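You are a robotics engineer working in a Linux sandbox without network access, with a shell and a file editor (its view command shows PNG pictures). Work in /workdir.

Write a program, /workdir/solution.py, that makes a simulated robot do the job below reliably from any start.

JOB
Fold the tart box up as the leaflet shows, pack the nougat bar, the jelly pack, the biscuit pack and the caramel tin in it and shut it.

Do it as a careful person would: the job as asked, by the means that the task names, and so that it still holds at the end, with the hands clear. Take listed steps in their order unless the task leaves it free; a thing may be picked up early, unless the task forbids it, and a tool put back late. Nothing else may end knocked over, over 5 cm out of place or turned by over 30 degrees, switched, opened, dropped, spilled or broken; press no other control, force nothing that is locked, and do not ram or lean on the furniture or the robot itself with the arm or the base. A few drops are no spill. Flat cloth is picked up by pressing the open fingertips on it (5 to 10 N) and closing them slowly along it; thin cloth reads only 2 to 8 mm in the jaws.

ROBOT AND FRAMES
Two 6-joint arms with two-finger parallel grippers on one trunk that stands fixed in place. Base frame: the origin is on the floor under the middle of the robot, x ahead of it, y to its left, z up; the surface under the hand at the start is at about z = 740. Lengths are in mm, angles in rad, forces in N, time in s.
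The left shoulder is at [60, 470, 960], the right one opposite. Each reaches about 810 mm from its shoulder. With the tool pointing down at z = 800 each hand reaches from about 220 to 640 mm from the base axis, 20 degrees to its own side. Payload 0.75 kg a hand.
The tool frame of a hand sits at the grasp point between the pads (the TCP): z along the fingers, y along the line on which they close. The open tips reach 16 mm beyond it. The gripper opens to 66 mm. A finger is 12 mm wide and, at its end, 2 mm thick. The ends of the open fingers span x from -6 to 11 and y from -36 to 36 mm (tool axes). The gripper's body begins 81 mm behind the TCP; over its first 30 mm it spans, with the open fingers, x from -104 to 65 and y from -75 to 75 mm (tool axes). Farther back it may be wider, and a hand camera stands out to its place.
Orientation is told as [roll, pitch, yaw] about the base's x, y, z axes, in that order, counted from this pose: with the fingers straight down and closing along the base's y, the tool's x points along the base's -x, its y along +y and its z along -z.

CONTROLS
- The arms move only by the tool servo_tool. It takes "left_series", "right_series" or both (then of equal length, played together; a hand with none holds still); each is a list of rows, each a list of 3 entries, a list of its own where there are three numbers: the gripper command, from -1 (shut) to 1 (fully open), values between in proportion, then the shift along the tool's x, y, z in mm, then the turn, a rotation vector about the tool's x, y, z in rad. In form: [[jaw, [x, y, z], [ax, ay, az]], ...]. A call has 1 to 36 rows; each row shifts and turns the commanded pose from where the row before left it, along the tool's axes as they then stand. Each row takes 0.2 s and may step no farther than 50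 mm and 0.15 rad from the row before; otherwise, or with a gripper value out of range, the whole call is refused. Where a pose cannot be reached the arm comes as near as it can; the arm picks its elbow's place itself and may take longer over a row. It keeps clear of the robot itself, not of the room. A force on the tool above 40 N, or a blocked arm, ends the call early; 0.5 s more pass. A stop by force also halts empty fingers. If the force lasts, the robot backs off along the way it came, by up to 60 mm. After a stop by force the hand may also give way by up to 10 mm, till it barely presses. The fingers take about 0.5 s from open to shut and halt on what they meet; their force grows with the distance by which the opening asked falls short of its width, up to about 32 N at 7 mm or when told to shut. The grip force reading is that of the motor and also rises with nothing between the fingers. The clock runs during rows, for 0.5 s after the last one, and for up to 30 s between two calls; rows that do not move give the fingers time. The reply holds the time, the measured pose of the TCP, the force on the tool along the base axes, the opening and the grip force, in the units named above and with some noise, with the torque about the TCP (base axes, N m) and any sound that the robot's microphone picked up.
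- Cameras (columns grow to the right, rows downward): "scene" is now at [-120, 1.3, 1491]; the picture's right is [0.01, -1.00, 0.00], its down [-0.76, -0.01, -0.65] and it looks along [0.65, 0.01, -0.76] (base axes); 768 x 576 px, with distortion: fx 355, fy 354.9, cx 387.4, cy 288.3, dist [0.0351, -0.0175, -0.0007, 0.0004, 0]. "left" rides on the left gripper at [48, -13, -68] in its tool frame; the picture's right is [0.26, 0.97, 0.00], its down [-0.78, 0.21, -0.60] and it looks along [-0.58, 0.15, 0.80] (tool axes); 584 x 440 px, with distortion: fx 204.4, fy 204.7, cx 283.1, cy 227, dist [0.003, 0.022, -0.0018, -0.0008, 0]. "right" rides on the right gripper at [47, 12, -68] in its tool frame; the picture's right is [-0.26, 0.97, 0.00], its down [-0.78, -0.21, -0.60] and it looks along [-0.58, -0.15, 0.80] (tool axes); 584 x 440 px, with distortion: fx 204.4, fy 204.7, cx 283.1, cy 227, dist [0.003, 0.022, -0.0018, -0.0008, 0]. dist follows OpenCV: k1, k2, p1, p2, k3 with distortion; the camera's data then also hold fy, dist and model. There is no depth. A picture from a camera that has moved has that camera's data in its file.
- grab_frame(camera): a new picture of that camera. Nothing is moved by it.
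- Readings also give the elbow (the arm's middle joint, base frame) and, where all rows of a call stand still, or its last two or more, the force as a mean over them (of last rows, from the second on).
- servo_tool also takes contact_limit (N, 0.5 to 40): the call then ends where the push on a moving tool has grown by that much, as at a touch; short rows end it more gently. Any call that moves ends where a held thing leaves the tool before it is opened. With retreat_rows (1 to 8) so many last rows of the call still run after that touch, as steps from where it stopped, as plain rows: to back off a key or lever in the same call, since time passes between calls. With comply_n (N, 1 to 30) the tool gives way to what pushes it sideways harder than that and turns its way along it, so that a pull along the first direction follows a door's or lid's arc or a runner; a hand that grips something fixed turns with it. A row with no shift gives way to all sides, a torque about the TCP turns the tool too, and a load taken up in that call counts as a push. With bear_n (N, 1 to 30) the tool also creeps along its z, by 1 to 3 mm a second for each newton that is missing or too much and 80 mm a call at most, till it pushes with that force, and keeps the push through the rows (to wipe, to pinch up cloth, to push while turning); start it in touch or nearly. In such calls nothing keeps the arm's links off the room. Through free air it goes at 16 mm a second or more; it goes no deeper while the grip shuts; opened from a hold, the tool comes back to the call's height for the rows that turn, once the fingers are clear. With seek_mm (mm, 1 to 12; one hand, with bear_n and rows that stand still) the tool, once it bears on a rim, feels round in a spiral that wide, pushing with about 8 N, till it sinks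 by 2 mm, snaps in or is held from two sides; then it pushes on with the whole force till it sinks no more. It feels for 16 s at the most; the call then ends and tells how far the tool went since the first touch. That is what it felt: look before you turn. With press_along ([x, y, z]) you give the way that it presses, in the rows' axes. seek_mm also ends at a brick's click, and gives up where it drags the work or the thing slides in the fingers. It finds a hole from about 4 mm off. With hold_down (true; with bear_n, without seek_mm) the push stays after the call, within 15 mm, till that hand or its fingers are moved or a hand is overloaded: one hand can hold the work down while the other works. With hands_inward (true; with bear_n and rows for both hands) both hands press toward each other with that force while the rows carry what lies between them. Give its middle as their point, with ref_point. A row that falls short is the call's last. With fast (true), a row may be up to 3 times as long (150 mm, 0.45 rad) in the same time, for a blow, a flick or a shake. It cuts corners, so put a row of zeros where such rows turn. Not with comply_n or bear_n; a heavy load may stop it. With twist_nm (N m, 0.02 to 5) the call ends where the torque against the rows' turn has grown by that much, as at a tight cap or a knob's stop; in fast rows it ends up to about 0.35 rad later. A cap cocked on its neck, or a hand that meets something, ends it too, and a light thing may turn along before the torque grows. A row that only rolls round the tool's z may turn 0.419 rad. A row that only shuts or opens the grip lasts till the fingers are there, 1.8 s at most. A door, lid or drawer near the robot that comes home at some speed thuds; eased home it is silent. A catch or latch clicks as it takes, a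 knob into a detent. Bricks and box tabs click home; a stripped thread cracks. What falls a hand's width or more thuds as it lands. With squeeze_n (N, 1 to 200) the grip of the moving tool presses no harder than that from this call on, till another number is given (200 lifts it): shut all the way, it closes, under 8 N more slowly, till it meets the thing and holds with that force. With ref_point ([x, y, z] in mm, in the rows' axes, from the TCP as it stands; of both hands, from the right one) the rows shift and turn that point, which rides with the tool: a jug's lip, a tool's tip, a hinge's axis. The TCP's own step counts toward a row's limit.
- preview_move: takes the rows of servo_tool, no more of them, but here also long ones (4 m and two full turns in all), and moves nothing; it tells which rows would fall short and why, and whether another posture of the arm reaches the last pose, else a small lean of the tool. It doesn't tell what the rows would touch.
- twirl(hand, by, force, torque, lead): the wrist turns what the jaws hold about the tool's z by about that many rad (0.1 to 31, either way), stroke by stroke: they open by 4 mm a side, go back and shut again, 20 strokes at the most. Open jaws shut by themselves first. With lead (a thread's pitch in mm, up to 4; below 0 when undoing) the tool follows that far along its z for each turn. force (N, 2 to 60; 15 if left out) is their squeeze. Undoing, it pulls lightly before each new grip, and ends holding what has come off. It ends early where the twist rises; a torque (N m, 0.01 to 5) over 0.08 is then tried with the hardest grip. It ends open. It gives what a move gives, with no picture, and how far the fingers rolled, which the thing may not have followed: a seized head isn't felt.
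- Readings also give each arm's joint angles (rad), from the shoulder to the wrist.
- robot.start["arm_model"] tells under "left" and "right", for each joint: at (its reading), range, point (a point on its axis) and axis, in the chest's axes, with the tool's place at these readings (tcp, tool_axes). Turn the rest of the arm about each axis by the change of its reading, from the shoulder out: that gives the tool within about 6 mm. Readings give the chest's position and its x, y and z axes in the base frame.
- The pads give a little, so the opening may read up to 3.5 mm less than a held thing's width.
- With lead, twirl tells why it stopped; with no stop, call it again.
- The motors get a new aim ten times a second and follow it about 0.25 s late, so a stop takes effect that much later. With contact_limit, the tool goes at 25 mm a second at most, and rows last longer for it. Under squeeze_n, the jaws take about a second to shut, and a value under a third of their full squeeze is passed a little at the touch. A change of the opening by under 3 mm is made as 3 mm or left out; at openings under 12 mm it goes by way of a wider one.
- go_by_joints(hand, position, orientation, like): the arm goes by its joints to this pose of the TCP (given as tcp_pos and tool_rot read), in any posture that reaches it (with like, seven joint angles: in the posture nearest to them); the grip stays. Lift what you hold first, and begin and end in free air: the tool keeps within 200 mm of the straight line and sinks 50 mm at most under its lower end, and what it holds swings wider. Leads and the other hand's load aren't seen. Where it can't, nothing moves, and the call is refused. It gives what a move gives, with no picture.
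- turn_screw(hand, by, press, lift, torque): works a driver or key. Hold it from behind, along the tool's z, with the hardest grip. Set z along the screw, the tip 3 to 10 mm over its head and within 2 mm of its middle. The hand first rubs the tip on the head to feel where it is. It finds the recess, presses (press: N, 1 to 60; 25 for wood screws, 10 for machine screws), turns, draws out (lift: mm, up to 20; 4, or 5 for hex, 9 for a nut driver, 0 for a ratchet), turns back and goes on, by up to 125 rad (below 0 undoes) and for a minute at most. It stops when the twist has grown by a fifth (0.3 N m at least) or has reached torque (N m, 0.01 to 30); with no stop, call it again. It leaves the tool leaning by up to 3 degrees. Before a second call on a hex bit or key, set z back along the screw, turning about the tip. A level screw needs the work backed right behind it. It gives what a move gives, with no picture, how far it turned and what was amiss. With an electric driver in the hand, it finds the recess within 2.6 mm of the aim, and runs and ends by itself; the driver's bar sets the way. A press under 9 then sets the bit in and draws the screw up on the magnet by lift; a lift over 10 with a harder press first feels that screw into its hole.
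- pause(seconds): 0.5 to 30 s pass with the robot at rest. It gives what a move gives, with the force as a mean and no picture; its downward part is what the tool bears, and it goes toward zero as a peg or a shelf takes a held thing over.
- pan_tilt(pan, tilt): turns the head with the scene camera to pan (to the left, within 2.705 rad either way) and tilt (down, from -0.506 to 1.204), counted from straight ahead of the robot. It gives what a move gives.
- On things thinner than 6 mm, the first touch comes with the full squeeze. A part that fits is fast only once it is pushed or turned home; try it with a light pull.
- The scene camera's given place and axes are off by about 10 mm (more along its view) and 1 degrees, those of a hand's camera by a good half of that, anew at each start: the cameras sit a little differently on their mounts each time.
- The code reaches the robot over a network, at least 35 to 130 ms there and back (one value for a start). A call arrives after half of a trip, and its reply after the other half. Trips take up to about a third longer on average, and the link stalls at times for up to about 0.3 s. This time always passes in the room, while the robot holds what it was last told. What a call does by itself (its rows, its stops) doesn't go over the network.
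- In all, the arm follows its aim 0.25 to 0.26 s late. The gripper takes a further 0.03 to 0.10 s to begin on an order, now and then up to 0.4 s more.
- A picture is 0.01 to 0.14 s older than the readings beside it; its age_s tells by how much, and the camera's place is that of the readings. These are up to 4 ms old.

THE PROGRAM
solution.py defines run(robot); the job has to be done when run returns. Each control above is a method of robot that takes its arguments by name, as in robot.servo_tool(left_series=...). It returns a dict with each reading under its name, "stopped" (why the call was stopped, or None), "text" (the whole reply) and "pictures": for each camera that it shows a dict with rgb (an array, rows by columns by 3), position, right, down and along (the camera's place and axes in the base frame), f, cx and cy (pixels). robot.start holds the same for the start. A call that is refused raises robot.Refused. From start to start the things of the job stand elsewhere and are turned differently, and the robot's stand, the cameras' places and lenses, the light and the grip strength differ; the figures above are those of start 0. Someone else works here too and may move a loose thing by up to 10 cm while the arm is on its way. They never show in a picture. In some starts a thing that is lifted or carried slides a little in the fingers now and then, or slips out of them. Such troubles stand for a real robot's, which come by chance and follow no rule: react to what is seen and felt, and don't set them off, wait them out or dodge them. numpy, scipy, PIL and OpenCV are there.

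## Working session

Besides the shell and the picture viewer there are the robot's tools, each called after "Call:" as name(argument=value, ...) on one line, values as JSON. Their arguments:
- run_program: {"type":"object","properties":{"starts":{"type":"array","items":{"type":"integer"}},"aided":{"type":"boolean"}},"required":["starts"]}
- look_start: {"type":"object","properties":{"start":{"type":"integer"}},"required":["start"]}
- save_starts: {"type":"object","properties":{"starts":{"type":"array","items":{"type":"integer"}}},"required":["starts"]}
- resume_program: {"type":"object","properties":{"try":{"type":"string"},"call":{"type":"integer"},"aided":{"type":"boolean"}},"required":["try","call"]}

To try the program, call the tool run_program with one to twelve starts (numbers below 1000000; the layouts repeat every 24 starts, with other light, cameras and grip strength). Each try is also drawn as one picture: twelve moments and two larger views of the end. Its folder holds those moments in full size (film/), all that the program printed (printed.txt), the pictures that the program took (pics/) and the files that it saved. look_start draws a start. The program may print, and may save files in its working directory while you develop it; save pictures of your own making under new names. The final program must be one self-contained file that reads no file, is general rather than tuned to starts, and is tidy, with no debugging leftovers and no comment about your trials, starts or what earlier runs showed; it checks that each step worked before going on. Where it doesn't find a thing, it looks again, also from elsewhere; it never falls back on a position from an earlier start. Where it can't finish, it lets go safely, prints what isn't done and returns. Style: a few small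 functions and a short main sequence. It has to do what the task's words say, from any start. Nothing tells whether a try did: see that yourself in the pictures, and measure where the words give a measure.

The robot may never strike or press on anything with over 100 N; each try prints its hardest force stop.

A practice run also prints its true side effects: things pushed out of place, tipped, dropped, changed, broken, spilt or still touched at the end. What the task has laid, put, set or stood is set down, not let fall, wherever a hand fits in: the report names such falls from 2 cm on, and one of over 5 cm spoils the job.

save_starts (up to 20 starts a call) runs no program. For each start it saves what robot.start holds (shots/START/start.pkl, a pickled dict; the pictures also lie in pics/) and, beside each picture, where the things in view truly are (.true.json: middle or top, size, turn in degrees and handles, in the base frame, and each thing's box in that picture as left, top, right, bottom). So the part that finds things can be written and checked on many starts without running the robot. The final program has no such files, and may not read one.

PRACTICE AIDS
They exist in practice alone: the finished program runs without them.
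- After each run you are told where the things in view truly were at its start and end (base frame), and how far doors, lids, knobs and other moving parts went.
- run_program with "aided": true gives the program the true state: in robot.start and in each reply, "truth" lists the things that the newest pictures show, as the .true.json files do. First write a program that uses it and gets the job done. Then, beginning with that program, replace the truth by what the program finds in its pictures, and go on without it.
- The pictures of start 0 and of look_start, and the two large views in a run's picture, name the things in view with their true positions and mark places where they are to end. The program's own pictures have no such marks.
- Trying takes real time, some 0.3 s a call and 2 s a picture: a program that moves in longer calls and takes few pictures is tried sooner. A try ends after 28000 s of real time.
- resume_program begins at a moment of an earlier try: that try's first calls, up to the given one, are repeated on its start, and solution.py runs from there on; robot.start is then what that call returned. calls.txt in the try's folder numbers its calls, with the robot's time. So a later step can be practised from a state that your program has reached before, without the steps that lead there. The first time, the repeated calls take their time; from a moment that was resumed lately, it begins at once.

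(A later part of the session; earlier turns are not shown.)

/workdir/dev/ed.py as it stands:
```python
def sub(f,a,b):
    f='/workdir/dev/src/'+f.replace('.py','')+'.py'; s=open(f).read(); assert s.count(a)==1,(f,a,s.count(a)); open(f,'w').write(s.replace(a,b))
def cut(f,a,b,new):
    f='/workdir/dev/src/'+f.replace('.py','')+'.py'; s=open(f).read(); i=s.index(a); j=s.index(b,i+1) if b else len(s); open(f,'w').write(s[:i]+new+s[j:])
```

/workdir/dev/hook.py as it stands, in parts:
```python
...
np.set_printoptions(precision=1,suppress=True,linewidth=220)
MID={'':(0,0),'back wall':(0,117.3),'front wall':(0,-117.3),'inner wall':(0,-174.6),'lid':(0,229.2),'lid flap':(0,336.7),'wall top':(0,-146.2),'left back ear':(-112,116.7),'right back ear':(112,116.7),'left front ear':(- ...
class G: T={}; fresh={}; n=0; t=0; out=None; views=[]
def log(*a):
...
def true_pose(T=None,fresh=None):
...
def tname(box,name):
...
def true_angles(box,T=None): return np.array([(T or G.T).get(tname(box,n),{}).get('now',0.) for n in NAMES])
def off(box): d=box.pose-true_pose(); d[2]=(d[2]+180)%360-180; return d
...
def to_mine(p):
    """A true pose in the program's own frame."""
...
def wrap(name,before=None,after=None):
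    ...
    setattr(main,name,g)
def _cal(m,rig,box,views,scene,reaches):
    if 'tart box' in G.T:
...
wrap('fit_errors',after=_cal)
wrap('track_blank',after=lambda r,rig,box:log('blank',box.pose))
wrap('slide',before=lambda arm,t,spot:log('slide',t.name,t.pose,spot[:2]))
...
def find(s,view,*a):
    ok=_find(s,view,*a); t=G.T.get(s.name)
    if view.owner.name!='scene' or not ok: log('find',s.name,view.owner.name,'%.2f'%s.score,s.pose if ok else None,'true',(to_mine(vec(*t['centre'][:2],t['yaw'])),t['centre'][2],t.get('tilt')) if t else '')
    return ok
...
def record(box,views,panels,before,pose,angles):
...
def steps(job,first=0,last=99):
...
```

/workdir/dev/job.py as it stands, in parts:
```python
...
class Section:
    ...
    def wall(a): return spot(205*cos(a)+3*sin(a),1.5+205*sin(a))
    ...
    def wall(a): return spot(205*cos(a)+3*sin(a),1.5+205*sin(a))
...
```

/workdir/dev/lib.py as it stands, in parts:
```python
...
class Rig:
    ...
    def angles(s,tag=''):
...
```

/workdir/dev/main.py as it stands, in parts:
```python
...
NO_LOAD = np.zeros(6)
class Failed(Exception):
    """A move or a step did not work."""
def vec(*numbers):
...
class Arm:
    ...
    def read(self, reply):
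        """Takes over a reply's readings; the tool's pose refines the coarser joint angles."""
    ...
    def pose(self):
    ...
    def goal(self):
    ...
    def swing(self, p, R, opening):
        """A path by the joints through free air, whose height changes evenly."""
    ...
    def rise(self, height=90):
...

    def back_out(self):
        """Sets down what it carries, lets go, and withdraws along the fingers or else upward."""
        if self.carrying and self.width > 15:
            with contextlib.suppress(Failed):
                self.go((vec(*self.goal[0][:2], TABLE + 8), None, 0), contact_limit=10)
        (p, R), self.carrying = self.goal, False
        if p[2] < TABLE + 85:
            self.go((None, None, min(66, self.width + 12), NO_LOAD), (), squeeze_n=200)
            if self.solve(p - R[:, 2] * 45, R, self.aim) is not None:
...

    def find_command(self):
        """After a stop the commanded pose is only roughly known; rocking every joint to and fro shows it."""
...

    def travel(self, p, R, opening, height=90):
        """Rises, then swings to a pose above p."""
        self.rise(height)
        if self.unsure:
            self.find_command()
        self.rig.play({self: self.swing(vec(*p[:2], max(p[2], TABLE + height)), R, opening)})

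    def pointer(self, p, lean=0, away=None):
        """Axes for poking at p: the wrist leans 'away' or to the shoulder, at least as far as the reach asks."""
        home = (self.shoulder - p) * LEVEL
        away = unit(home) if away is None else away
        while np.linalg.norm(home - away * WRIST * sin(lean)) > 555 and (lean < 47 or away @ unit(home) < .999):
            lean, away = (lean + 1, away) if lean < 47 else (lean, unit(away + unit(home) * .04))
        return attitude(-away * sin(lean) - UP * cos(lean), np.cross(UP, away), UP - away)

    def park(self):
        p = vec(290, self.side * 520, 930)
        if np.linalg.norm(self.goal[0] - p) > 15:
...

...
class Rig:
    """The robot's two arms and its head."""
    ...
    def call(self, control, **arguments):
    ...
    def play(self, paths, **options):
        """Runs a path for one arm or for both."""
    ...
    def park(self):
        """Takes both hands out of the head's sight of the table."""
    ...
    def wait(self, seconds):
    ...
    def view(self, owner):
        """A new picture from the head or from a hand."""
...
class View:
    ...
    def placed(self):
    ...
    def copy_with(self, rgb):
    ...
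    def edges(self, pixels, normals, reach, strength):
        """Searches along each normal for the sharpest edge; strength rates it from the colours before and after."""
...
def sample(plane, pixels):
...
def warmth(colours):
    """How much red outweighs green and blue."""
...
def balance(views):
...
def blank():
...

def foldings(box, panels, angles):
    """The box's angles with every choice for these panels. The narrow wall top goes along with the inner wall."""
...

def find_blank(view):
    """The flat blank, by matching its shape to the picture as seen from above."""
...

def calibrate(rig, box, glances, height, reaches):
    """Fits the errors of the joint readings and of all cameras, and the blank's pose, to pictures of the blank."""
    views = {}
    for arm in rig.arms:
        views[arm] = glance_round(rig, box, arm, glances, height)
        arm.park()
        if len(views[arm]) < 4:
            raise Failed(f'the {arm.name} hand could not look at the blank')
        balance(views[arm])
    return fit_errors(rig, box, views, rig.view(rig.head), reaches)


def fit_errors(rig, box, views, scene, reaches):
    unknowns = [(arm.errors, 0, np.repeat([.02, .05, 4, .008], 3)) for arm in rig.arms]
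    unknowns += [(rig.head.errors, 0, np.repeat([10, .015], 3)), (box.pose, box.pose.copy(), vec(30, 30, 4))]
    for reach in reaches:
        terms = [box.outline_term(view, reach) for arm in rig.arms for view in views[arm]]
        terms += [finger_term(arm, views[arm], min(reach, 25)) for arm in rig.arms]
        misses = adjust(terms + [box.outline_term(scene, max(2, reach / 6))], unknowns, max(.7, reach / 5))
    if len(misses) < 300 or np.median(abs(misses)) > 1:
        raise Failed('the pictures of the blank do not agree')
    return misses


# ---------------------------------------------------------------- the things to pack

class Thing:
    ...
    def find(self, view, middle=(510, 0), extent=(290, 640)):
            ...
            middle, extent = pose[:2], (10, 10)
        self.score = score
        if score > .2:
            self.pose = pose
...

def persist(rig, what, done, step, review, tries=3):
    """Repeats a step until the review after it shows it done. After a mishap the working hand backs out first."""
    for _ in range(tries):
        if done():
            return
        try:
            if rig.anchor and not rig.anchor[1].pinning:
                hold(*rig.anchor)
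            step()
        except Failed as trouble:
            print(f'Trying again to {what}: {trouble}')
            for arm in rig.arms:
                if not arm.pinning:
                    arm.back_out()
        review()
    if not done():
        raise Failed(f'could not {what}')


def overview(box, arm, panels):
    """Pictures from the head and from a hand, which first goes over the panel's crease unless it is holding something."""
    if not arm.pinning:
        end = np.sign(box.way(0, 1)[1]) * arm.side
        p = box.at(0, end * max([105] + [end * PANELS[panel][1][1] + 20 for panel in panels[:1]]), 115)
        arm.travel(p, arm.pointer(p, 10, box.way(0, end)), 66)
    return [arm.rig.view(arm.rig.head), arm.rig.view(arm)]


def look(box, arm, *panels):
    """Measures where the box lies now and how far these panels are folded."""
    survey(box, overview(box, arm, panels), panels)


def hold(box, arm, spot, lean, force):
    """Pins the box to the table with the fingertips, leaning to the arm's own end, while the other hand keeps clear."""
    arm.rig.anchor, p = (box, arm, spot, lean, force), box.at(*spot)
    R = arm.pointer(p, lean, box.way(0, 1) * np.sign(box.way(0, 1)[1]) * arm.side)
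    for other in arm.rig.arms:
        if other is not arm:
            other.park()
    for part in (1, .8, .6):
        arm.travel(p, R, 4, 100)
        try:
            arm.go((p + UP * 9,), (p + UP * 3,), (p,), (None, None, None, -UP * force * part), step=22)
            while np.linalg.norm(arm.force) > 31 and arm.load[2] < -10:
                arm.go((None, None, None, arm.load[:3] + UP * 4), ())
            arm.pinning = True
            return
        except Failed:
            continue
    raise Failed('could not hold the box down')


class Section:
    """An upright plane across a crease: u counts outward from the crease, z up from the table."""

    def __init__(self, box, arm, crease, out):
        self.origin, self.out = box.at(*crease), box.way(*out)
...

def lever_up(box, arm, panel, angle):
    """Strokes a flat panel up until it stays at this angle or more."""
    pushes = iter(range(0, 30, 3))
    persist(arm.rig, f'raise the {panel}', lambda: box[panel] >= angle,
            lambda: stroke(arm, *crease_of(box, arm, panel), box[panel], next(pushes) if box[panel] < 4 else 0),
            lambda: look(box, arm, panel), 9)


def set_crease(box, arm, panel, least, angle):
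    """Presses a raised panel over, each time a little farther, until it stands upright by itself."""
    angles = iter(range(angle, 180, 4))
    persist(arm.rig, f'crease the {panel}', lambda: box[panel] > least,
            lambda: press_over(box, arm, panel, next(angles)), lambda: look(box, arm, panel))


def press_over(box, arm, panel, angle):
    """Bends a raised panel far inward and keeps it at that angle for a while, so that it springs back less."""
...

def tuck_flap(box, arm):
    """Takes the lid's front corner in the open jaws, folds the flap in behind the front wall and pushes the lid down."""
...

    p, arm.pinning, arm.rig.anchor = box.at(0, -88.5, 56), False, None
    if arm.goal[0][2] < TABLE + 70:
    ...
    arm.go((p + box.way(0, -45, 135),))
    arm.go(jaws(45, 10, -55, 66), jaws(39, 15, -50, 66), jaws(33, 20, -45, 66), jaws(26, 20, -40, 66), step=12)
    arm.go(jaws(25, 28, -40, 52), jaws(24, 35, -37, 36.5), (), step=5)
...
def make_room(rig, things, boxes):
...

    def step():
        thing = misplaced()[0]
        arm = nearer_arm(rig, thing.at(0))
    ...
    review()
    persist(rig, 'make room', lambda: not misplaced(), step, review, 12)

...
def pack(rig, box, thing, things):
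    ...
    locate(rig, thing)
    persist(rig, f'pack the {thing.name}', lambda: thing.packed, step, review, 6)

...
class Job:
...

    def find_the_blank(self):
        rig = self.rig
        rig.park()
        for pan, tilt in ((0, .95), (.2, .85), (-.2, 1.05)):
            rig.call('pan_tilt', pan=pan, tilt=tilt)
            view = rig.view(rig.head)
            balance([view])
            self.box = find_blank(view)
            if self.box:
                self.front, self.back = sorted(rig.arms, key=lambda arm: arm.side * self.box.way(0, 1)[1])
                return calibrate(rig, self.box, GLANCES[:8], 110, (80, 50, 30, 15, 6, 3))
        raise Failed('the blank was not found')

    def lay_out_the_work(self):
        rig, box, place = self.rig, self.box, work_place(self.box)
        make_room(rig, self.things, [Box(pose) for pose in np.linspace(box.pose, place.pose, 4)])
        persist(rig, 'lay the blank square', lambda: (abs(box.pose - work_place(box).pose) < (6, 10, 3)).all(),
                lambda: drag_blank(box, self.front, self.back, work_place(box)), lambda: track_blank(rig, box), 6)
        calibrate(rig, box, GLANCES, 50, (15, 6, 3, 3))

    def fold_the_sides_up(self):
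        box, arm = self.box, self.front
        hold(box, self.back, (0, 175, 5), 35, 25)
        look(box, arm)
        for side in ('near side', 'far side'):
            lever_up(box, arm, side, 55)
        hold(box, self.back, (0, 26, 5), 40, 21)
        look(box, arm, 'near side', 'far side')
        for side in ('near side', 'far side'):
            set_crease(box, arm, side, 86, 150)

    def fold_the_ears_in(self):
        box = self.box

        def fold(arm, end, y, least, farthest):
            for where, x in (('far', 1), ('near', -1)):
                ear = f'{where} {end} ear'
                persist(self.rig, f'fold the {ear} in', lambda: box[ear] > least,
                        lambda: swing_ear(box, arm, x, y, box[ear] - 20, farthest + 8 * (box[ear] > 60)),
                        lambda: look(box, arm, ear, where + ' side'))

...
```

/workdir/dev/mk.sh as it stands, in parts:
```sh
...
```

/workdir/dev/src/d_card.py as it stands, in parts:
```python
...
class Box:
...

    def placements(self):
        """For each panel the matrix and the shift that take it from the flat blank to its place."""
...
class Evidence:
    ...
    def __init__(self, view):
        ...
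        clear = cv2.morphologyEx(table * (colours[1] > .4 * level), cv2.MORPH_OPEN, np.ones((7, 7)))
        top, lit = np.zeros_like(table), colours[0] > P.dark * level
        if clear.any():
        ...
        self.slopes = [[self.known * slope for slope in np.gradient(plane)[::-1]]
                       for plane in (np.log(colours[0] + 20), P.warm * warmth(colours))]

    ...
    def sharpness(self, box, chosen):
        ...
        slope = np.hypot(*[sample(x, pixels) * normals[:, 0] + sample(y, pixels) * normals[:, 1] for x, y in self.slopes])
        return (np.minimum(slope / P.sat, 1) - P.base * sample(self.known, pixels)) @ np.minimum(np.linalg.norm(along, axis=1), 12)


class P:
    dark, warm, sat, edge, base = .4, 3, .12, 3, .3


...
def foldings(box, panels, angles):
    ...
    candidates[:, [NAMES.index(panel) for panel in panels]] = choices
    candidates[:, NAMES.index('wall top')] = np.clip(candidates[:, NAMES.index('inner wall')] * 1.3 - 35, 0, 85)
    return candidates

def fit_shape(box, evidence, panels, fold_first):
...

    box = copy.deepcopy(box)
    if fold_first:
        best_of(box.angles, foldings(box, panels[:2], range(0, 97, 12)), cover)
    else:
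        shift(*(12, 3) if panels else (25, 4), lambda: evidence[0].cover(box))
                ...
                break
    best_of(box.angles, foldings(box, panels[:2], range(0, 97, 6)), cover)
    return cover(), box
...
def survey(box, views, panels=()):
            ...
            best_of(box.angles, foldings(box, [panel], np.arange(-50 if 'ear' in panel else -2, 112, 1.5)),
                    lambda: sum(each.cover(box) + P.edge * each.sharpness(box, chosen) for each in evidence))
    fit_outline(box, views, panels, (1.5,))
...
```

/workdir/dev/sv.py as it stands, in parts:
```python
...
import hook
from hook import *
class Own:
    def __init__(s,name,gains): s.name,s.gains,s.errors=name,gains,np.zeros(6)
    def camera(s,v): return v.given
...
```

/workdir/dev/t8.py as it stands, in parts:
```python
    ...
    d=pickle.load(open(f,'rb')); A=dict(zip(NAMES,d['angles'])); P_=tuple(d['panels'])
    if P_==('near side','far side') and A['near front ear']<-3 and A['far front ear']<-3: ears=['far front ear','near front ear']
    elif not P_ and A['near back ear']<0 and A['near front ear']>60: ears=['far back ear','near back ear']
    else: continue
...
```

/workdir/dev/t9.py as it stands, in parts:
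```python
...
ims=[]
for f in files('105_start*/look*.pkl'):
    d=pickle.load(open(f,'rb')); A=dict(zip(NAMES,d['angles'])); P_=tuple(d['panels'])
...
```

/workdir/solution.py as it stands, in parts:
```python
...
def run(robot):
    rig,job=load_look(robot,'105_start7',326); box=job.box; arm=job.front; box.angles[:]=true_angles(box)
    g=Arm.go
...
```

View /workdir/view/a.png

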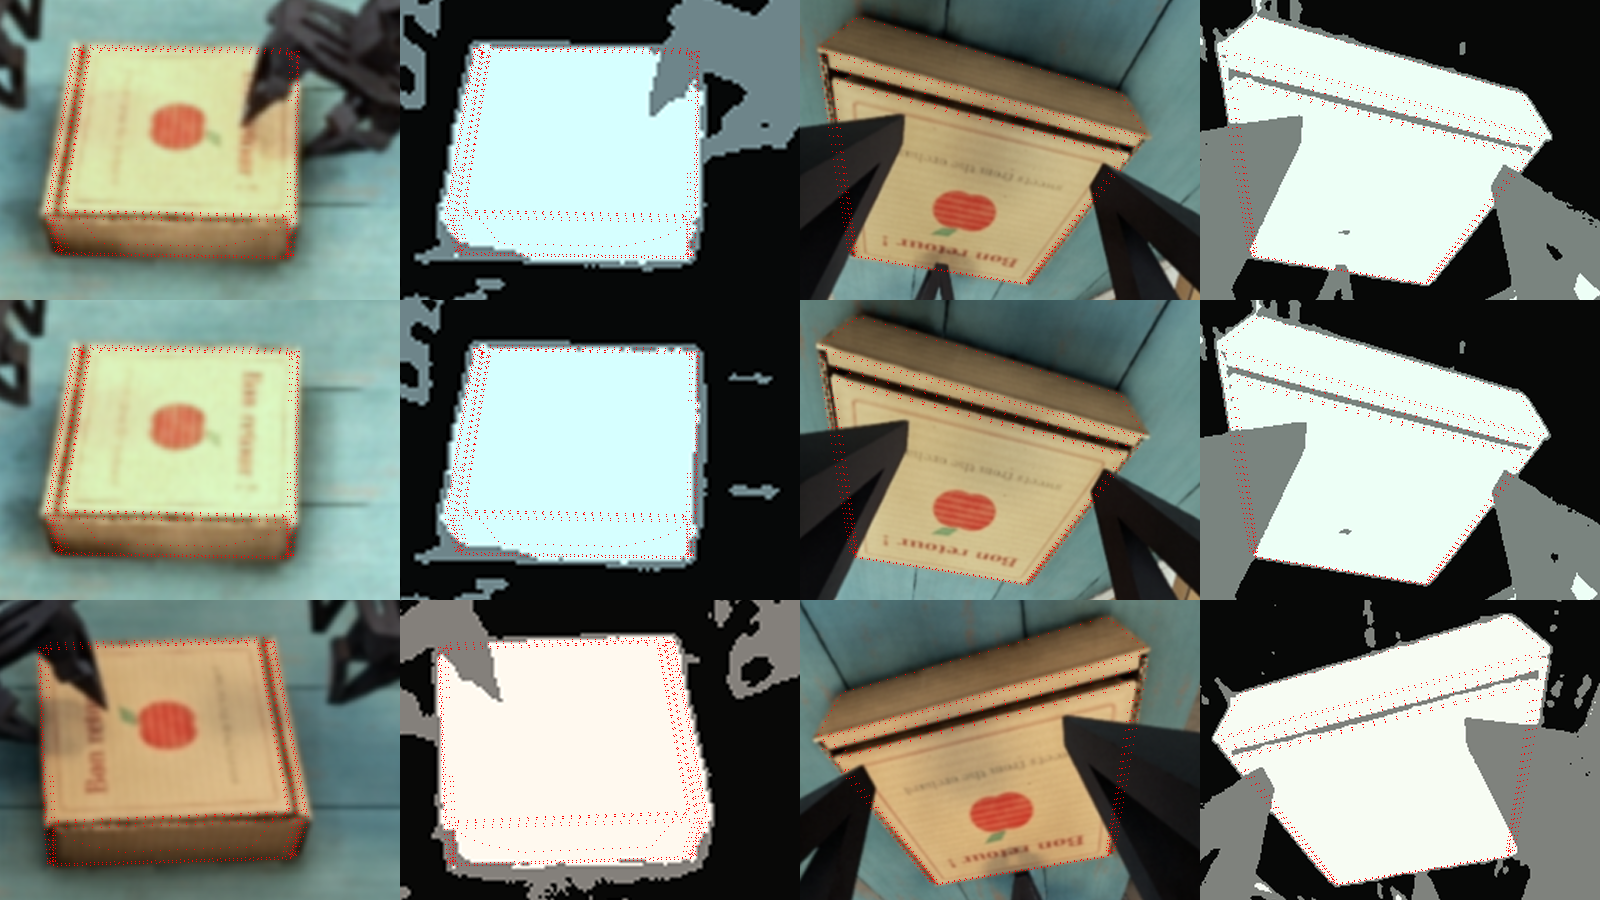

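```bash
cd /workdir/dev; cat > e1.py <<'E'
from ed import *
# tuning constants inlined
sub('d_card',"colours[0] > P.dark * level","colours[0] > .4 * level")
sub('d_card',"P.warm * warmth(colours)","3 * warmth(colours)")
sub('d_card',"""        return (np.minimum(slope / P.sat, 1) - P.base * sample(self.known, pixels)) @ np.minimum(np.linalg.norm(along, axis=1), 12)


class P:
    dark, warm, sat, edge, base = .4, 3, .12, 3, .3
""","""        shown = np.minimum(slope / .12, 1) - .3 * sample(self.known, pixels)
        return shown @ np.minimum(np.linalg.norm(along, axis=1), 12)
""")
sub('d_card',"P.edge * each","3 * each")
sub('d_card',"""    box = copy.deepcopy(box)
    if fold_first:
        best_of(box.angles, foldings(box, panels[:2], range(0, 97, 12)), cover)
""","""    box, large = copy.deepcopy(box), [panel for panel in panels if 'ear' not in panel][:2]
    if fold_first:
        best_of(box.angles, foldings(box, large, range(0, 97, 12)), cover)
""")
sub('d_card',"foldings(box, panels[:2], range(0, 97, 6))","foldings(box, large, range(0, 97, 6))")
sub('d_card',"""    candidates[:, NAMES.index('wall top')] = np.clip(candidates[:, NAMES.index('inner wall')] * 1.3 - 35, 0, 85)
""","""    candidates[:, NAMES.index('wall top')] = np.clip(candidates[:, NAMES.index('inner wall')] * 1.3 - 35, 0, 85)
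""")
sub('d_card',"""    def placements(self):""","""    def lid_height(self):
        return 51 * sin(self['back wall']) + 173 * sin(self['back wall'] + self['lid'])

    def placements(self):""")
sub('f_things',"        self.score = score\n","")
# travel tries again higher up
cut('b_arm',"    def travel(self","    def pointer(",'''    def travel(self, p, R, opening, height=90):
        """Rises, then swings to a pose above p; after a stop it tries once more, higher up."""
        def hop(height):
            self.rise(height)
            if self.unsure:
                self.find_command()
            self.rig.play({self: self.swing(vec(*p[:2], max(p[2], TABLE + height)), R, opening)})

        try:
            hop(height)
        except Failed:
            hop(height + 30)

''')
cut('g_moves',"def overview(","class Section",'''def look(box, arm, *panels):
    """Measures where the box lies now and how far these panels are folded, from the head and from a hand,
    which first goes to where it sees the first panel well."""
    end, (x, y) = np.sign(box.way(0, 1)[1]) * arm.side, PANELS[panels[0] if panels else 'base'][1]
    p = box.at(110 * (0 < x < 100 and len(panels) == 1), end * max(105, end * y + 20), 115)
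    arm.travel(p, arm.pointer(p, 10, box.way(0, end)), 66)
    survey(box, [arm.rig.view(arm.rig.head), arm.rig.view(arm)], panels)


def hold(box, arm, spot, lean, force):
    """Pins the box to the table with the fingertips, leaning to the arm's own end, while the other hand keeps clear."""
    arm.rig.anchor = box, arm, spot, lean, force
    for other in arm.rig.arms:
        if other is not arm:
            other.park()
    for part in (1, .8, .6):
        look(box, arm)
        p = box.at(*spot)
        arm.travel(p, arm.pointer(p, lean, box.way(0, 1) * np.sign(box.way(0, 1)[1]) * arm.side), 4, 100)
        with contextlib.suppress(Failed):
            arm.go((p + UP * 9,), (p + UP * 3,), (p,), (None, None, None, -UP * force * part), step=22)
            while np.linalg.norm(arm.force) > 31 and arm.load[2] < -10:
                arm.go((None, None, None, arm.load[:3] + UP * 4), ())
            arm.pinning = True
            return
    raise Failed('could not hold the box down')


''')
sub('g_moves',"lambda: press_over(box, arm, panel, next(angles)), lambda: look(box, arm, panel))","lambda: press_over(box, arm, panel, next(angles)), lambda: look(box, arm, *family(panel)))")
E
python3 e1.py; grep -n "def survey" -A14 src/d_card.py | head -5
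```

```text
213:def survey(box, views, panels=()):
214-    """Fits the box's pose and the angles of these panels to the pictures: roughly by its shape, then by its edges."""
215-    evidence = [Evidence(view) for view in views]
216-    _, rough = max((fit_shape(box, evidence, panels, first) for first in (True, False)), key=lambda fit: fit[0])
217-    box.pose[:], box.angles[:] = rough.pose, rough.angles
```

```bash
cd /workdir/dev; cat > e2.py <<'E'
from ed import *
cut('g_moves',"def persist(","def hold(",'''def persist(rig, what, done, step, review, tries=3):
    """Repeats a step until the review after it shows it done; both step and done are told how often it was tried.
    After a mishap the working hand backs out first."""
    for tried in range(tries):
        if done(tried):
            return
        try:
            if rig.anchor and not rig.anchor[1].pinning:
                hold(*rig.anchor)
            step(tried)
        except Failed as trouble:
            print(f'Trying again to {what}: {trouble}')
            rig.back_out()
        review()
    if not done(tries):
        raise Failed(f'could not {what}')


def measure(box, arm, *panels):
    """Measures where the box lies now and how far these panels are folded, from the head and from a hand."""
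    survey(box, [arm.rig.view(arm.rig.head), arm.rig.view(arm)], panels)


def look(box, arm, *panels):
    """Takes the hand to where it sees the last of these panels well, and measures."""
    end, y = np.sign(box.way(0, 1)[1]) * arm.side, PANELS[('base', *panels)[-1]][1][1]
    p = box.at(110 if panels in (('far side',), ('far wing',)) else 0, end * max(105, end * y + 20), 115)
    arm.travel(p, arm.pointer(p, 10, box.way(0, end)), 66)
    measure(box, arm, *panels)


''')
sub('b_arm','''    def park(self):
        """Takes both''','''    def back_out(self):
        for arm in self.arms:
            if not arm.pinning:
                with contextlib.suppress(Failed):
                    arm.back_out()

    def park(self):
        """Takes both''')
cut('g_moves',"def lever_up(","def press_over(",'''def lever_up(box, arm, panel, angle):
    """Strokes a flat panel up until it stays at this angle or more."""
    persist(arm.rig, f'raise the {panel}', lambda tried: box[panel] >= angle,
            lambda tried: stroke(arm, *crease_of(box, arm, panel), box[panel], 3 * tried if box[panel] < 8 else 0),
            lambda: look(box, arm, panel), 9)


def set_crease(box, arm, panel, angle):
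    """Presses a raised panel over, each time a little farther, until it stands upright by itself."""
    persist(arm.rig, f'crease the {panel}', lambda tried: box[panel] > 87 - 2 * tried,
            lambda tried: press_over(box, arm, panel, angle + 4 * tried), lambda: look(box, arm, *family(panel)))


''')
sub('g_moves','''def tuck_flap(box, arm):''','''def leave_wall(box, arm):
    """Withdraws from the front wall, from under the flap."""
    arm.pinning, arm.rig.anchor = False, None
    arm.go((None, None, None, NO_LOAD), (box.at(0, -103, 66),), (box.at(0, -133, 86),), (box.at(0, -133, 190), None, 66))


def tuck_flap(box, arm):''')
cut('g_moves',"    p, arm.pinning, arm.rig.anchor = box.at(0, -88.5, 56)","    arm.go(jaws(45, 10","    arm.go((box.at(0, -133, 190),))\n")
sub('h_pack',"    def step():\n        thing = misplaced()[0]","    def step(tried):\n        thing = misplaced()[0]")
sub('h_pack',"lambda: not misplaced()","lambda tried: not misplaced()")
sub('h_pack',"    def step():\n        if abs(box","    def step(tried):\n        if abs(box")
sub('h_pack',"lambda: thing.packed","lambda tried: thing.packed")
cut('z_main',"    def find_the_blank(self):",None,'''    def find_the_blank(self):
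        rig = self.rig
        for pan, tilt in ((0, .95), (.2, .85), (-.2, 1.05)):
            rig.park()
            rig.call('pan_tilt', pan=pan, tilt=tilt)
            view = rig.view(rig.head)
            balance([view])
            self.box = find_blank(view)
            if self.box and calibrate(rig, self.box, GLANCES[:8], 110, (80, 50, 30, 15, 6, 3)):
                self.front, self.back = sorted(rig.arms, key=lambda arm: arm.side * self.box.way(0, 1)[1])
                return
        raise Failed('the blank was not found')

    def lay_out_the_work(self):
        rig, box, place = self.rig, self.box, work_place(self.box)
        for _ in range(3):
            make_room(rig, self.things, [Box(pose) for pose in np.linspace(box.pose, place.pose, 4)])
            track_blank(rig, box)
            persist(rig, 'lay the blank square', lambda tried: (abs(box.pose - work_place(box).pose) < (6, 10, 3)).all(),
                    lambda tried: drag_blank(box, self.front, self.back, work_place(box)), lambda: track_blank(rig, box), 6)
            if calibrate(rig, box, GLANCES, 50, (15, 6, 3, 3)):
                return
        raise Failed('the pictures of the blank do not agree')

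    def fold_the_sides_up(self):
        box, arm = self.box, self.front
        hold(box, self.back, (0, 175, 5), 35, 25)
        look(box, arm)
        for side in ('near side', 'far side'):
            lever_up(box, arm, side, 55)
        hold(box, self.back, (0, 26, 5), 40, 21)
        look(box, arm, 'near side', 'far side')
        for side in ('near side', 'far side'):
            set_crease(box, arm, side, 150)

    def fold_the_ears_in(self):
        box = self.box

        def fold(arm, end, y, least, farthest):
            look(box, arm, 'near side', 'far side', f'near {end} ear', f'far {end} ear')
            for where, x in (('far', 1), ('near', -1)):
                ear = f'{where} {end} ear'
                persist(self.rig, f'fold the {ear} in', lambda tried: box[ear] > least - 3 * tried,
                        lambda tried: swing_ear(box, arm, x, y, box[ear] - 20, farthest + 8 * (box[ear] > 60)),
                        lambda: look(box, arm, ear, where + ' side'))

        for x in (-1, 1):                        # leaning outward, the sides lift their ears over the card's edge
            nudge_side(box, self.front, x, 66, 92)
        fold(self.front, 'front', -1, 83, 145)
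        hold(box, self.front, (0, -20, 5), 38, 22)
        fold(self.back, 'back', 1, 88, 153)

    def roll_the_front_wall(self):
        rig, box, arm, presses = self.rig, self.box, self.front, []

        def lift():
            persist(rig, 'lift the inner wall', lambda tried: box['front wall'] + box['inner wall'] > 7,
                    lambda tried: stroke(arm, Section(box, arm, (0, -142.5), (0, -1)), 57.2, 0, 3 * tried),
                    lambda: look(box, arm, 'inner wall'), 4)

        def step(tried):
            if box['front wall'] > 80:
                presses.append(24 + 2 * len(presses))
                return press_tabs(box, arm, presses[-1])
            lift()
            roll_front(box, arm)

        def locked(tried):
            return box['front wall'] > 80 and len(presses) >= (1 if rig.clicks >= 2 else 4)

        hold(box, self.back, (0, 35, 5), 38, 22)
        look(box, arm, 'near side', 'far side')
        lift()
        for x in (1, -1):
            nudge_side(box, arm, x, 118, 91)
        look(box, arm, 'near side', 'far side')
        persist(rig, 'roll the front wall over', locked, step, lambda: look(box, arm, 'inner wall', 'front wall'), 7)
        if rig.clicks < 2:
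            print('The front wall stands, but its two tabs were not heard to click.')

    def fold_the_wings_and_the_flap_up(self):
        box, arm = self.box, self.back
        hold(box, self.front, (0, 65, 5), 35, 22)
        look(box, arm)
        for wing in ('near wing', 'far wing'):
            lever_up(box, arm, wing, 55)
            set_crease(box, arm, wing, 154)
        lever_up(box, arm, 'flap', 62)

    def pack_the_things(self):
        self.rig.park()
        for thing in self.things:
            pack(self.rig, self.box, thing, self.things)

    def shut_the_lid(self):
        rig, box, front, back, panels = self.rig, self.box, self.front, self.back, ('back wall', 'lid', 'flap')

        def attempt(tried):
            hold(box, front, (0, -88.5, 56), 33, 23)
            look(box, back, *panels)
            persist(rig, 'lift the lid', lambda tried: box.lid_height() > 20,
                    lambda tried: lift_lid(box, back), lambda: look(box, back, *panels))
            lower_lid(box, back)
            leave_wall(box, front)
            measure(box, front, *panels)
            persist(rig, 'tuck the flap in', shut, lambda tried: tuck_flap(box, front), lambda: look(box, front, *panels))

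        def shut(tried):
            return box['back wall'] > 75 and box.lid_height() < 70

        def review():
            if back.pinning:
                leave_lid(box, back)
            rig.park()
            rig.wait(10)
            look(box, front, *panels)
            rig.park()

        persist(rig, 'shut the lid', shut, attempt, review, 2)


STEPS = (Job.find_the_blank, Job.lay_out_the_work, Job.fold_the_sides_up, Job.fold_the_ears_in, Job.roll_the_front_wall,
         Job.fold_the_wings_and_the_flap_up, Job.pack_the_things, Job.shut_the_lid)


def run(robot):
    job = Job(robot)
    for number, step in enumerate(STEPS):
        try:
            step(job)
        except Failed as trouble:
            print(f'Stopped: {trouble}. Not done:', ', '.join(left.__name__.replace('_', ' ') for left in STEPS[number:]))
            job.rig.back_out()
            with contextlib.suppress(Failed):
                job.rig.park()
            return
    print('The box is folded, packed and shut.')
''')
cut('e_cal',"def calibrate(",None,'''def calibrate(rig, box, glances, height, reaches):
    """Fits the errors of the joint readings and of all cameras, and the blank's pose, to pictures of the blank.
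    Tells whether they agree with each other; if not, the errors stay as they were."""
    views, scene = {}, rig.view(rig.head)
    for arm in rig.arms:
        views[arm] = glance_round(rig, box, arm, glances, height)
        arm.park()
        if len(views[arm]) < 4:
            raise Failed(f'the {arm.name} hand could not look at the blank')
        balance(views[arm])
    before, scenes = [(owner, owner.errors.copy()) for owner in (*rig.arms, rig.head)], (scene, rig.view(rig.head))
    unknowns = [(arm.errors, 0, np.repeat([.02, .05, 4, .008], 3)) for arm in rig.arms]
    unknowns += [(rig.head.errors, 0, np.repeat([10, .015], 3)), (box.pose, box.pose.copy(), vec(30, 30, 4))]
    for reach in reaches:
        terms = [box.outline_term(view, reach) for arm in rig.arms for view in views[arm]]
        terms += [finger_term(arm, views[arm], min(reach, 25)) for arm in rig.arms]
        misses = adjust(terms + [box.outline_term(scenes[1], max(2, reach / 6))], unknowns, max(.7, reach / 5))
    covers = [Evidence(view.placed()).cover(box) for view in scenes]
    if len(misses) > 300 and np.median(abs(misses)) < 1 and covers[0] > .93 * covers[1]:
        return True
    for owner, errors in before:
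        owner.errors[:] = errors
    return False


''')
E
python3 e2.py; sh mk.sh; python3 -c "import main"; awk 'length>130' main.py | wc -l
```

```text
2
```

```bash
cd /workdir/dev; python3 - <<'E'
s=open('hook.py').read()
i=s.index("def _cal("); j=s.index("wrap('track_blank'")
s=s[:i]+'''def _cal(ok,rig,box,*a):
    if 'tart box' in G.T:
        t=true_pose(); t[2]=box.pose[2]-off(box)[2]; G.T['_gauge']=t,box.pose.copy()
    log('fit',ok,len(G.misses),'%.2f'%np.median(abs(G.misses)),'off',off(box) if 'tart box' in G.T else '',*[np.r_[np.degrees(a.errors[:6]),a.errors[6:9]].round() for a in rig.arms])
wrap('calibrate',after=_cal)
wrap('adjust',after=lambda r,*a:setattr(G,'misses',r))
wrap('match_shape',after=lambda r,*a:setattr(G,'score',r[0]))
'''+s[j:]
s=s.replace("'%.2f'%s.score","'%.2f'%G.score")
s+='''
_survey=main.survey
SHORT={n:''.join(w[0] for w in n.replace('wing','Wing').split()) for n in NAMES}
def logged_survey(box,views,panels=()):
    before=box.pose.copy(),box.angles.copy(); _survey(box,views,panels)
    if '_gauge' not in G.T:
        record(box,views,panels,before,box.pose.copy(),box.angles.copy())
        return log('see',box.pose.round(),' '.join(f"{SHORT[n]}{box[n]:.0f}" for n in panels))
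    fresh={}
    for v in views: fresh.update(v.fresh)
    G.fresh=fresh; p=to_mine(true_pose()); p[2]=box.pose[2]+(p[2]-box.pose[2]+180)%360-180; A=true_angles(box)
    record(box,views,panels,before,p,A); e=box.pose-p
    log('see',*box.pose.round().astype(int),'E %.0f %.0f %.1f'%tuple(e) if abs(e[:2]).max()>1.9 or abs(e[2])>.9 else '','tilt%d'%G.T['tart box']['tilt'] if G.T['tart box']['tilt'] else '',
        ' '.join(f"{SHORT[n]}{box[n]:.0f}"+(f"({'' if tname(box,n) in fresh else '~'}{a:.0f})" if abs(a-box[n])>2.5 else '') for n,a in zip(NAMES,A) if n in panels or abs(a-box[n])>9 and tname(box,n) in fresh and n not in('tabs',)))
main.survey=logged_survey
'''
open('hook.py','w').write(s)
s=open('sv.py').read().replace("from hook import *\n","from hook import *\nmain.survey=hook._survey\n"); open('sv.py','w').write(s)
E
cat > t10.py <<'E'
"""Chained bench: the model is carried from look to look."""
from sv import *
cv2.setNumThreads(1)
def chain(run):
    b=None; out=[]; prev=None
    for f in files(run+'/look*.pkl'):
        d=load(f); P_=list(d['panels']); A=dict(zip(NAMES,d['angles']))
        if b is None: b=mk(*d['before'])
        if P_==['near side','far side'] and A['near front ear']<-3 and A['far front ear']<-3: P_+=['near front ear','far front ear']
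        elif not P_ and A['near back ear']<0 and A['near front ear']>60: P_=['near side','far side','near back ear','far back ear']
        elif len(P_)==1 and 'side' in P_[0] and A[P_[0].replace('side','front ear')]<-3: P_=family(P_[0])
        elif 'wall top' in P_: P_=['inner wall','front wall']
        elif 'lid' in P_ or P_==['flap'] and b['flap']>62: P_=['back wall','lid','flap']
        if 'lid' in P_ and 40<A['lid']<80: d['vs']=d['vs'][:1]
        main.survey(b,d['vs'],P_); e=b.pose-d['pose']
        bad=[f"{SH(n)}{b[n]:.0f}({A[n]:.0f})" for n in NAMES if abs(b[n]-A[n])>(3 if n in P_ else 12)]
        if bad and bad!=prev or abs(e[:2]).max()>2.2 or abs(e[2])>.9: out.append(f"{d['f']} {e} "+' '.join(bad))
        prev=bad
    return out
from multiprocessing import Pool
with Pool(2) as p:
    for o in p.map(chain,['105_start2','105_start3','105_start5','105_start7']): print('\n'.join(o))
E
time python3 t10.py
```

```text
105s2_152 [-0.7  0.3  0. ] ns13(17)
105s2_162 [-0.3  0.5 -0. ] ns38(33)
105s2_209 [-0.5  0.   0.1] fs42(34)
105s2_350 [-0.5 -0.1 -0.2] iw96(99)
105s2_356 [ 0.3 -0.1 -0.3] iw97(86)
105s2_420 [ 1.3 -0.1 -0.6] fwW37(17)
105s2_430 [ 1.1 -0.1 -0.1] fwW45(35)
105s2_550 [-1.8 -2.3  0.4] 
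105s2_568 [-0.1 -1.7 -0. ] bw12(-0) f82(78)
105s2_581 [-2.3 -3.2  0.8] l17(-1) f68(75)
105s2_594 [ 0.3  0.8 -0.3] l11(-2) f67(72)
105s2_601 [-1.9 -1.8  0.6] bw-0(10) l11(-2) f64(72)
105s2_607 [-0.5 -0.6  0.5] bw0(10) l11(-2) f65(72)
105s2_620 [ 1.1 -1.7 -3.9] l67(61) f67(78)
105s2_640 [-3.   1.1  0. ] bw82(88) f56(88)
105s2_647 [-2.3  1.8 -0.8] bw84(88) f64(88)
105s3_218 [-0.3  0.3 -0. ] fs42(32)
105s3_304 [-0.3  0.3  0.1] fbe97(94)
105s3_355 [ 0.9  0.5 -0.3] iw82(105)
105s3_361 [ 0.5  0.4 -0.4] iw103(90)
105s3_381 [-0.8  0.4 -0.2] iw103(90) nwW26(22)
105s3_391 [-0.8  0.2 -0.2] iw103(90)
105s3_425 [0.6 1.  0.1] iw103(90) fwW40(25)
105s3_435 [ 0.3  0.6 -0. ] iw103(90)
105s3_468 [ 0.4  0.3 -0.4] iw103(90) f26(23)
105s3_478 [ 0.4 -0.2 -0.5] iw103(90)
105s3_573 [ 0.3 -0.8  0. ] iw103(90) bw12(-0) f75(78)
105s3_586 [-1.3  1.8 -0.4] iw103(90) l17(-1) f72(76)
105s3_599 [ 1.9 -1.4  0.4] iw103(90) bw7(-0) l2(-2)
105s3_606 [0.6 0.3 0.2] iw104(90) bw0(10) l11(-2) f61(66)
105s3_612 [ 1.3 -1.5  0.5] iw104(90) f57(66)
105s3_625 [-0.  -1.3  1.3] iw104(90) bw87(90) l66(60) f70(78)
105s3_645 [-2.9 -0.   0.4] iw103(90) bw82(88) f54(88)
105s3_652 [-2.3 -0.4  0.4] iw103(90) bw84(88) f56(88)
105s5_132 [-0.6 -0.3 -0.1] ns37(34)
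105s5_143 [ 5.1 -0.1 -1.4] ns53(70)
105s5_156 [ 0.9 -0.2 -0.2] ns54(70)
105s5_166 [-0.   0.2 -0.1] ns54(70) fs51(32)
105s5_177 [ 0.2 -0.  -0.1] ns54(70)
105s5_197 [-0.5 -0.7  0.1] ns73(90) nfe-4(-22) nbe-11(-22)
105s5_210 [-0.2 -0.4 -0.1] ns74(90) nfe-4(-22)
105s5_258 [-0.2 -0.3 -0. ] nbe94(90)
105s5_301 [-0.9  0.1  0.7] fw84(90) wt3(72) iw29(107)
105s5_327 [-0.9  0.1  0.2] nwW25(20)
105s5_380 [ 1.  -0.4 -0.1] fwW50(40)
105s5_434 [-0.7 -0.2 -0.1] f73(76)
105s7_196 [ 1.3  1.6 -0.2] fs50(19)
105s7_206 [-1.1  1.1 -0.1] fs39(30)
105s7_258 [ 2.2  0.2 -0.1] ns71(74)
105s7_266 [0.7 0.1 0.1] fs-2(82) ffe-50(89)
105s7_274 [ 1.4  0.1 -0.2] fs-5(82) ffe-49(89)
105s7_281 [ 0.7 -0.8 -0.2] ffe-49(89)
105s7_304 [ 1.   0.  -0.1] fs-2(78) ffe-48(89)
105s7_317 [-1.1  0.9  0.2] iw12(8) fs2(78) ffe-47(89)
105s7_326 [-0.9  0.9  0.1] ns92(89) fs-2(88) ffe-47(89)
105s7_340 [-0.1 -0.8  0.7] fs-3(88) ffe-47(89)
105s7_352 [-1.7 -1.1  0.1] wt0(40) iw20(61) fs-2(90) ffe-47(89)
105s7_371 [-2.7 -2.2  0.4] fw18(14) wt25(39) iw46(43) fs-6(90) ffe-47(89)
real	1m45.273s
user	3m21.003s
sys	0m0.744s
```

```bash
cd /workdir/dev; cat > t11.py <<'E'
from sv import *
ims=[]
for f,P_ in (('105_start5/look143.pkl',['near side']),('105_start5/look197.pkl',family('near side'))):
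    d=load(files(f)[0]); T=mk(d['pose'],d['angles']); b=mk(*d['before']); main.survey(b,d['vs'],P_); print(b.pose-T.pose,[b[n] for n in P_])
    for v in d['vs']:
        e=Evidence(v); ims+=[cropped(v,T,other=b),cropped(v.copy_with(np.dstack([e.card*120+128]*3)),T,overlay=False)]
sheet(ims,4)
E
python3 t11.py
```

```text
[ 5.3 -0.5 -1.3] [np.float64(52.572438720953194)]
[-0.5 -0.7  0.1] [np.float64(71.75860152432209), np.float64(-3.5), np.float64(-9.363402883905431)]
```

View /workdir/view/a.png

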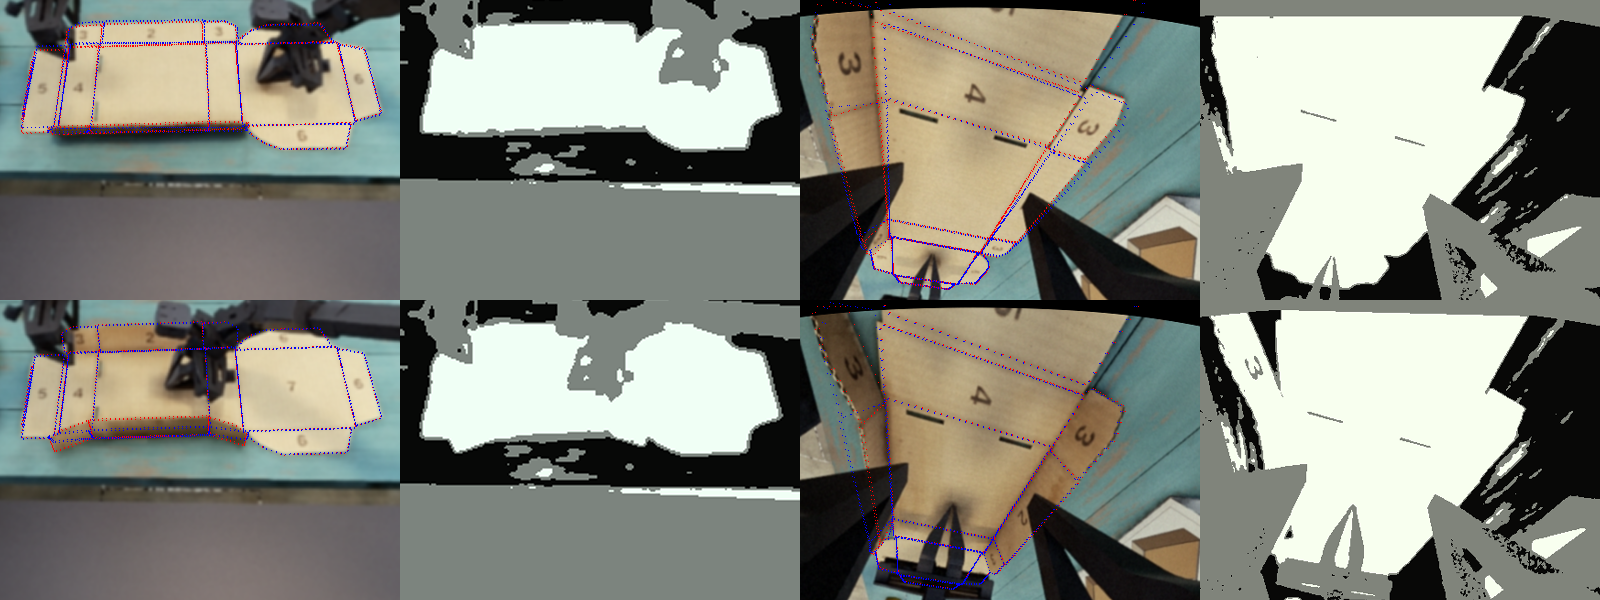

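```bash
cd /workdir/dev; cat > e3.py <<'E'
from ed import *
cut('d_card',"def foldings(","def find_blank(",'''def plausible(box, panel):
    """The least and the greatest angle that a panel can have come to; sides and wings fall back only a little."""
    if 'ear' in panel:
        return -50, 110
    return max(-2, box[panel] - 30) if 'side' in panel or 'wing' in panel else -2, 110


def foldings(box, ranges, step):
    """The box's angles with every choice for some panels. The narrow wall top goes along with the inner wall."""
    choices = np.array(list(itertools.product(*(np.arange(*ends, step) for _, ends in ranges))))
    candidates = np.tile(box.angles, (len(choices), 1))
    candidates[:, [NAMES.index(panel) for panel, _ in ranges]] = choices
    candidates[:, NAMES.index('wall top')] = np.clip(candidates[:, NAMES.index('inner wall')] * 1.3 - 35, 0, 85)
    return candidates


def fit_shape(box, evidence, ranges, fold_first):
    """A copy of the box, folded and shifted in turn so that it covers the card in the pictures, and its score.
    Where nothing has been folded, nobody may have held it, and it is searched for all around."""
    def from_head():
        return evidence[0].cover(box)

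    def from_all():
        return 4 * from_head() + sum(each.cover(box) for each in evidence[1:])

    def shift(step, count, score):
        before, moves = box.pose.copy(), sorted(range(-count, count + 1), key=abs)
        best_of(box.pose, before + vec(*itertools.product(moves, moves, moves[:3])) * (step, step, step / 2.5), score)
        return (box.pose != before).any()

    box = copy.deepcopy(box)
    if fold_first:
        best_of(box.angles, foldings(box, ranges, 12), from_all)
    else:
        shift(*(12, 3) if ranges else (25, 4), from_head)
    for step, score in ((12, from_head), (6, from_head), (3, from_all)):
        for _ in range(3):
            if not shift(step, 1, score):
                break
    best_of(box.angles, foldings(box, ranges, 6), from_all)
    return from_all(), box


def fit_outline(box, views, panels, reaches):
    loose = [name in panels or box[name] != 0 and name != 'wall top' for name in NAMES]
    unknowns = [(box.pose, box.pose.copy(), vec(5, 5, 2)), (box.angles, box.angles.copy(), 4 * vec(*loose))]
    for reach in reaches:
        adjust([box.outline_term(view, reach * (1 if view.owner.name == 'scene' else 3)) for view in views], unknowns, .7)


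def survey(box, views, panels=()):
    """Fits the box's pose and the angles of these panels to the pictures, of which the first is the head's:
    roughly by its shape, then by its edges."""
    evidence, ranges = [Evidence(view) for view in views], [(panel, plausible(box, panel)) for panel in panels]
    _, rough = max((fit_shape(box, evidence, ranges[:2], first) for first in (True, False)), key=lambda fit: fit[0])
    box.pose[:], box.angles[:] = rough.pose, rough.angles
    for _ in range(2):
        fit_outline(box, views, panels, (3, 2))
        for panel, ends in ranges:
            chosen = np.isin(OWNERS, [NAMES.index(member) for member in family(panel)])
            best_of(box.angles, foldings(box, [(panel, ends)], 1.5),
                    lambda: sum(each.cover(box) + 3 * each.sharpness(box, chosen) for each in evidence))
    fit_outline(box, views, panels, (1.5,))


''')
cut('g_moves',"def look(","def hold(",'''def look(box, arm, *panels, across=0):
    """Takes the hand to where it sees the last of these panels well, and measures."""
    end, y = np.sign(box.way(0, 1)[1]) * arm.side, PANELS[('base', *panels)[-1]][1][1]
    p = box.at(across, end * max(105, end * y + 20), 115)
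    arm.travel(p, arm.pointer(p, 10, box.way(0, end)), 66)
    measure(box, arm, *panels)


''')
sub('g_moves',"lambda: look(box, arm, panel), 9)","lambda: look(box, arm, panel, across=max(125 * PANELS[panel][2][0], -70)), 9)")
sub('g_moves',"lambda tried: press_over(box, arm, panel, angle + 4 * tried), lambda: look(box, arm, *family(panel)))","lambda tried: press_over(box, arm, panel, angle + 4 * tried),\n            lambda: look(box, arm, *family(panel), across=70 * PANELS[panel][2][0]))")
sub('z_main',"look(box, arm, 'inner wall', 'front wall'), 7)\n","look(box, arm, 'inner wall', 'front wall'), 7)\n        box['front wall'], box['wall top'], box['inner wall'] = 90, 85, 95\n")
E
python3 e3.py; sh mk.sh; sed -i "s/        main.survey(b,d\['vs'\],P_); e=b.pose-d\['pose'\]/        main.survey(b,d['vs'],P_); e=b.pose-d['pose']\n        if A['wall top']>80 and 'inner wall' in P_: b['front wall'],b['wall top'],b['inner wall']=90,85,95/" t10.py; time python3 t10.py
```

```text
105s2_152 [-0.7  0.3  0. ] ns13(17)
105s2_162 [-0.3  0.5 -0. ] ns38(33)
105s2_209 [-0.1  0.2  0. ] fs48(34)
105s2_241 [-0.6 -0.9  0.2] nbe-23(-20)
105s2_350 [ 0.5 -0.1 -0.4] iw96(99)
105s2_356 [ 0.4 -0.1 -0.4] iw95(86)
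105s2_430 [ 1.3 -0.2 -0.1] fwW46(35)
105s2_473 [ 1.  -2.1 -0.3] f58(54)
105s2_555 [ 0.  -2.2 -0.3] f74(77)
105s2_568 [ 0.2 -1.6 -0. ] bw12(-0)
105s2_581 [0.2 3.5 0. ] bw6(-0) l10(-1) f80(75)
105s2_594 [-0.4 -1.3  0. ] bw10(-0)
105s2_601 [-1.2 -0.2  0.5] f67(72)
105s2_620 [-3.4  0.8 -1.9] f73(78)
105s2_640 [-0.8  2.  -1.6] bw76(88) l103(92) f43(88)
105s2_647 [-0.3  2.  -1.5] bw79(88) l98(92) f49(88)
105s3_218 [-0.4  0.3 -0. ] fs42(32)
105s3_304 [-0.3  0.3  0.1] fbe97(94)
105s3_355 [ 1.1  0.5 -0.2] iw82(105)
105s3_361 [ 1.1  0.5 -0.3] iw95(90)
105s3_381 [-0.8  0.4 -0.2] nwW26(22)
105s3_425 [0.6 0.9 0.1] fwW40(25)
105s3_468 [ 0.6  0.3 -0.4] f26(23)
105s3_573 [-0.7  1.7  0.1] l19(-1) f72(78)
105s3_586 [ 0.9 -1.6 -0.1] bw12(-0) l3(-1) f72(76)
105s3_599 [ 0.8 -0.9  0.1] bw10(-0)
105s3_625 [-0.7  2.2  1. ] l64(60) f67(78)
105s3_645 [-0.2 -3.4  0.8] bw73(88) l104(92) f43(88)
105s3_652 [-0.1 -4.6  0.7] bw78(88) l100(92) f49(88)
105s5_132 [-0.7 -0.3 -0.1] ns37(34)
105s5_166 [-0.8 -0.   0. ] fs43(32)
105s5_258 [-0.2 -0.3 -0. ] nbe94(90)
105s5_301 [-0.3  0.   0.6] wt85(72) iw94(107)
105s5_327 [-1.   0.2  0.2] nwW25(20)
105s5_380 [ 0.5 -0.4 -0. ] fwW48(40)
105s5_434 [-0.6 -0.2 -0.1] f73(76)
105s7_196 [ 1.3  1.6 -0.2] fs50(19)
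105s7_206 [-1.2  1.  -0. ] fs39(30)
105s7_258 [ 2.2  0.3 -0.1] ns71(74)
105s7_274 [ 1.9  0.1 -0.2] ns76(79)
105s7_317 [-0.1  0.9  0.1] iw11(8)
105s7_340 [ 2.4 -0.4  0.2] 
105s7_371 [-2.4 -1.9  0.4] fw28(14) wt1(39) iw28(43)
real	2m14.250s
user	4m17.605s
sys	0m1.054s
```

```bash
cd /workdir/dev; cat > e4.py <<'E'
from ed import *
sub('z_main',"""            persist(rig, 'tuck the flap in', shut, lambda tried: tuck_flap(box, front), lambda: look(box, front, *panels))
""","""            box['flap'] = 88
            persist(rig, 'tuck the flap in', shut, lambda tried: tuck_flap(box, front), lambda: look(box, front, *panels[:2]))
""")
sub('z_main',"""            look(box, front, *panels)
            rig.park()""","""            look(box, front, *panels[:2])
            rig.park()""")
sub('z_main',"box['back wall'] > 75","box['back wall'] > 70")
E
python3 e4.py; sh mk.sh; cat >> hook.py <<'E'
_wait=Rig.wait
def wait(s,t):
    _wait(s,t)
    if t==8 and getattr(G,'tucking',0): log('tuck z',G.job.box.local(G.job.front.pose[0]).round(),G.job.box.local(G.job.front.goal[0]).round())
Rig.wait=wait
wrap('tuck_flap',before=lambda *a:setattr(G,'tucking',1))
E
cd ..; cat > solution.py <<'E'
import sys; sys.path.insert(0,'/workdir/dev')
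from hook import *
def run(robot): steps(Job(robot))
E
python3 -c "import solution"; df -h /workdir | tail -1; du -sh runs
```

```text
/dev/vda        252G  4.3G   77G   6% /
2.7G	runs
```

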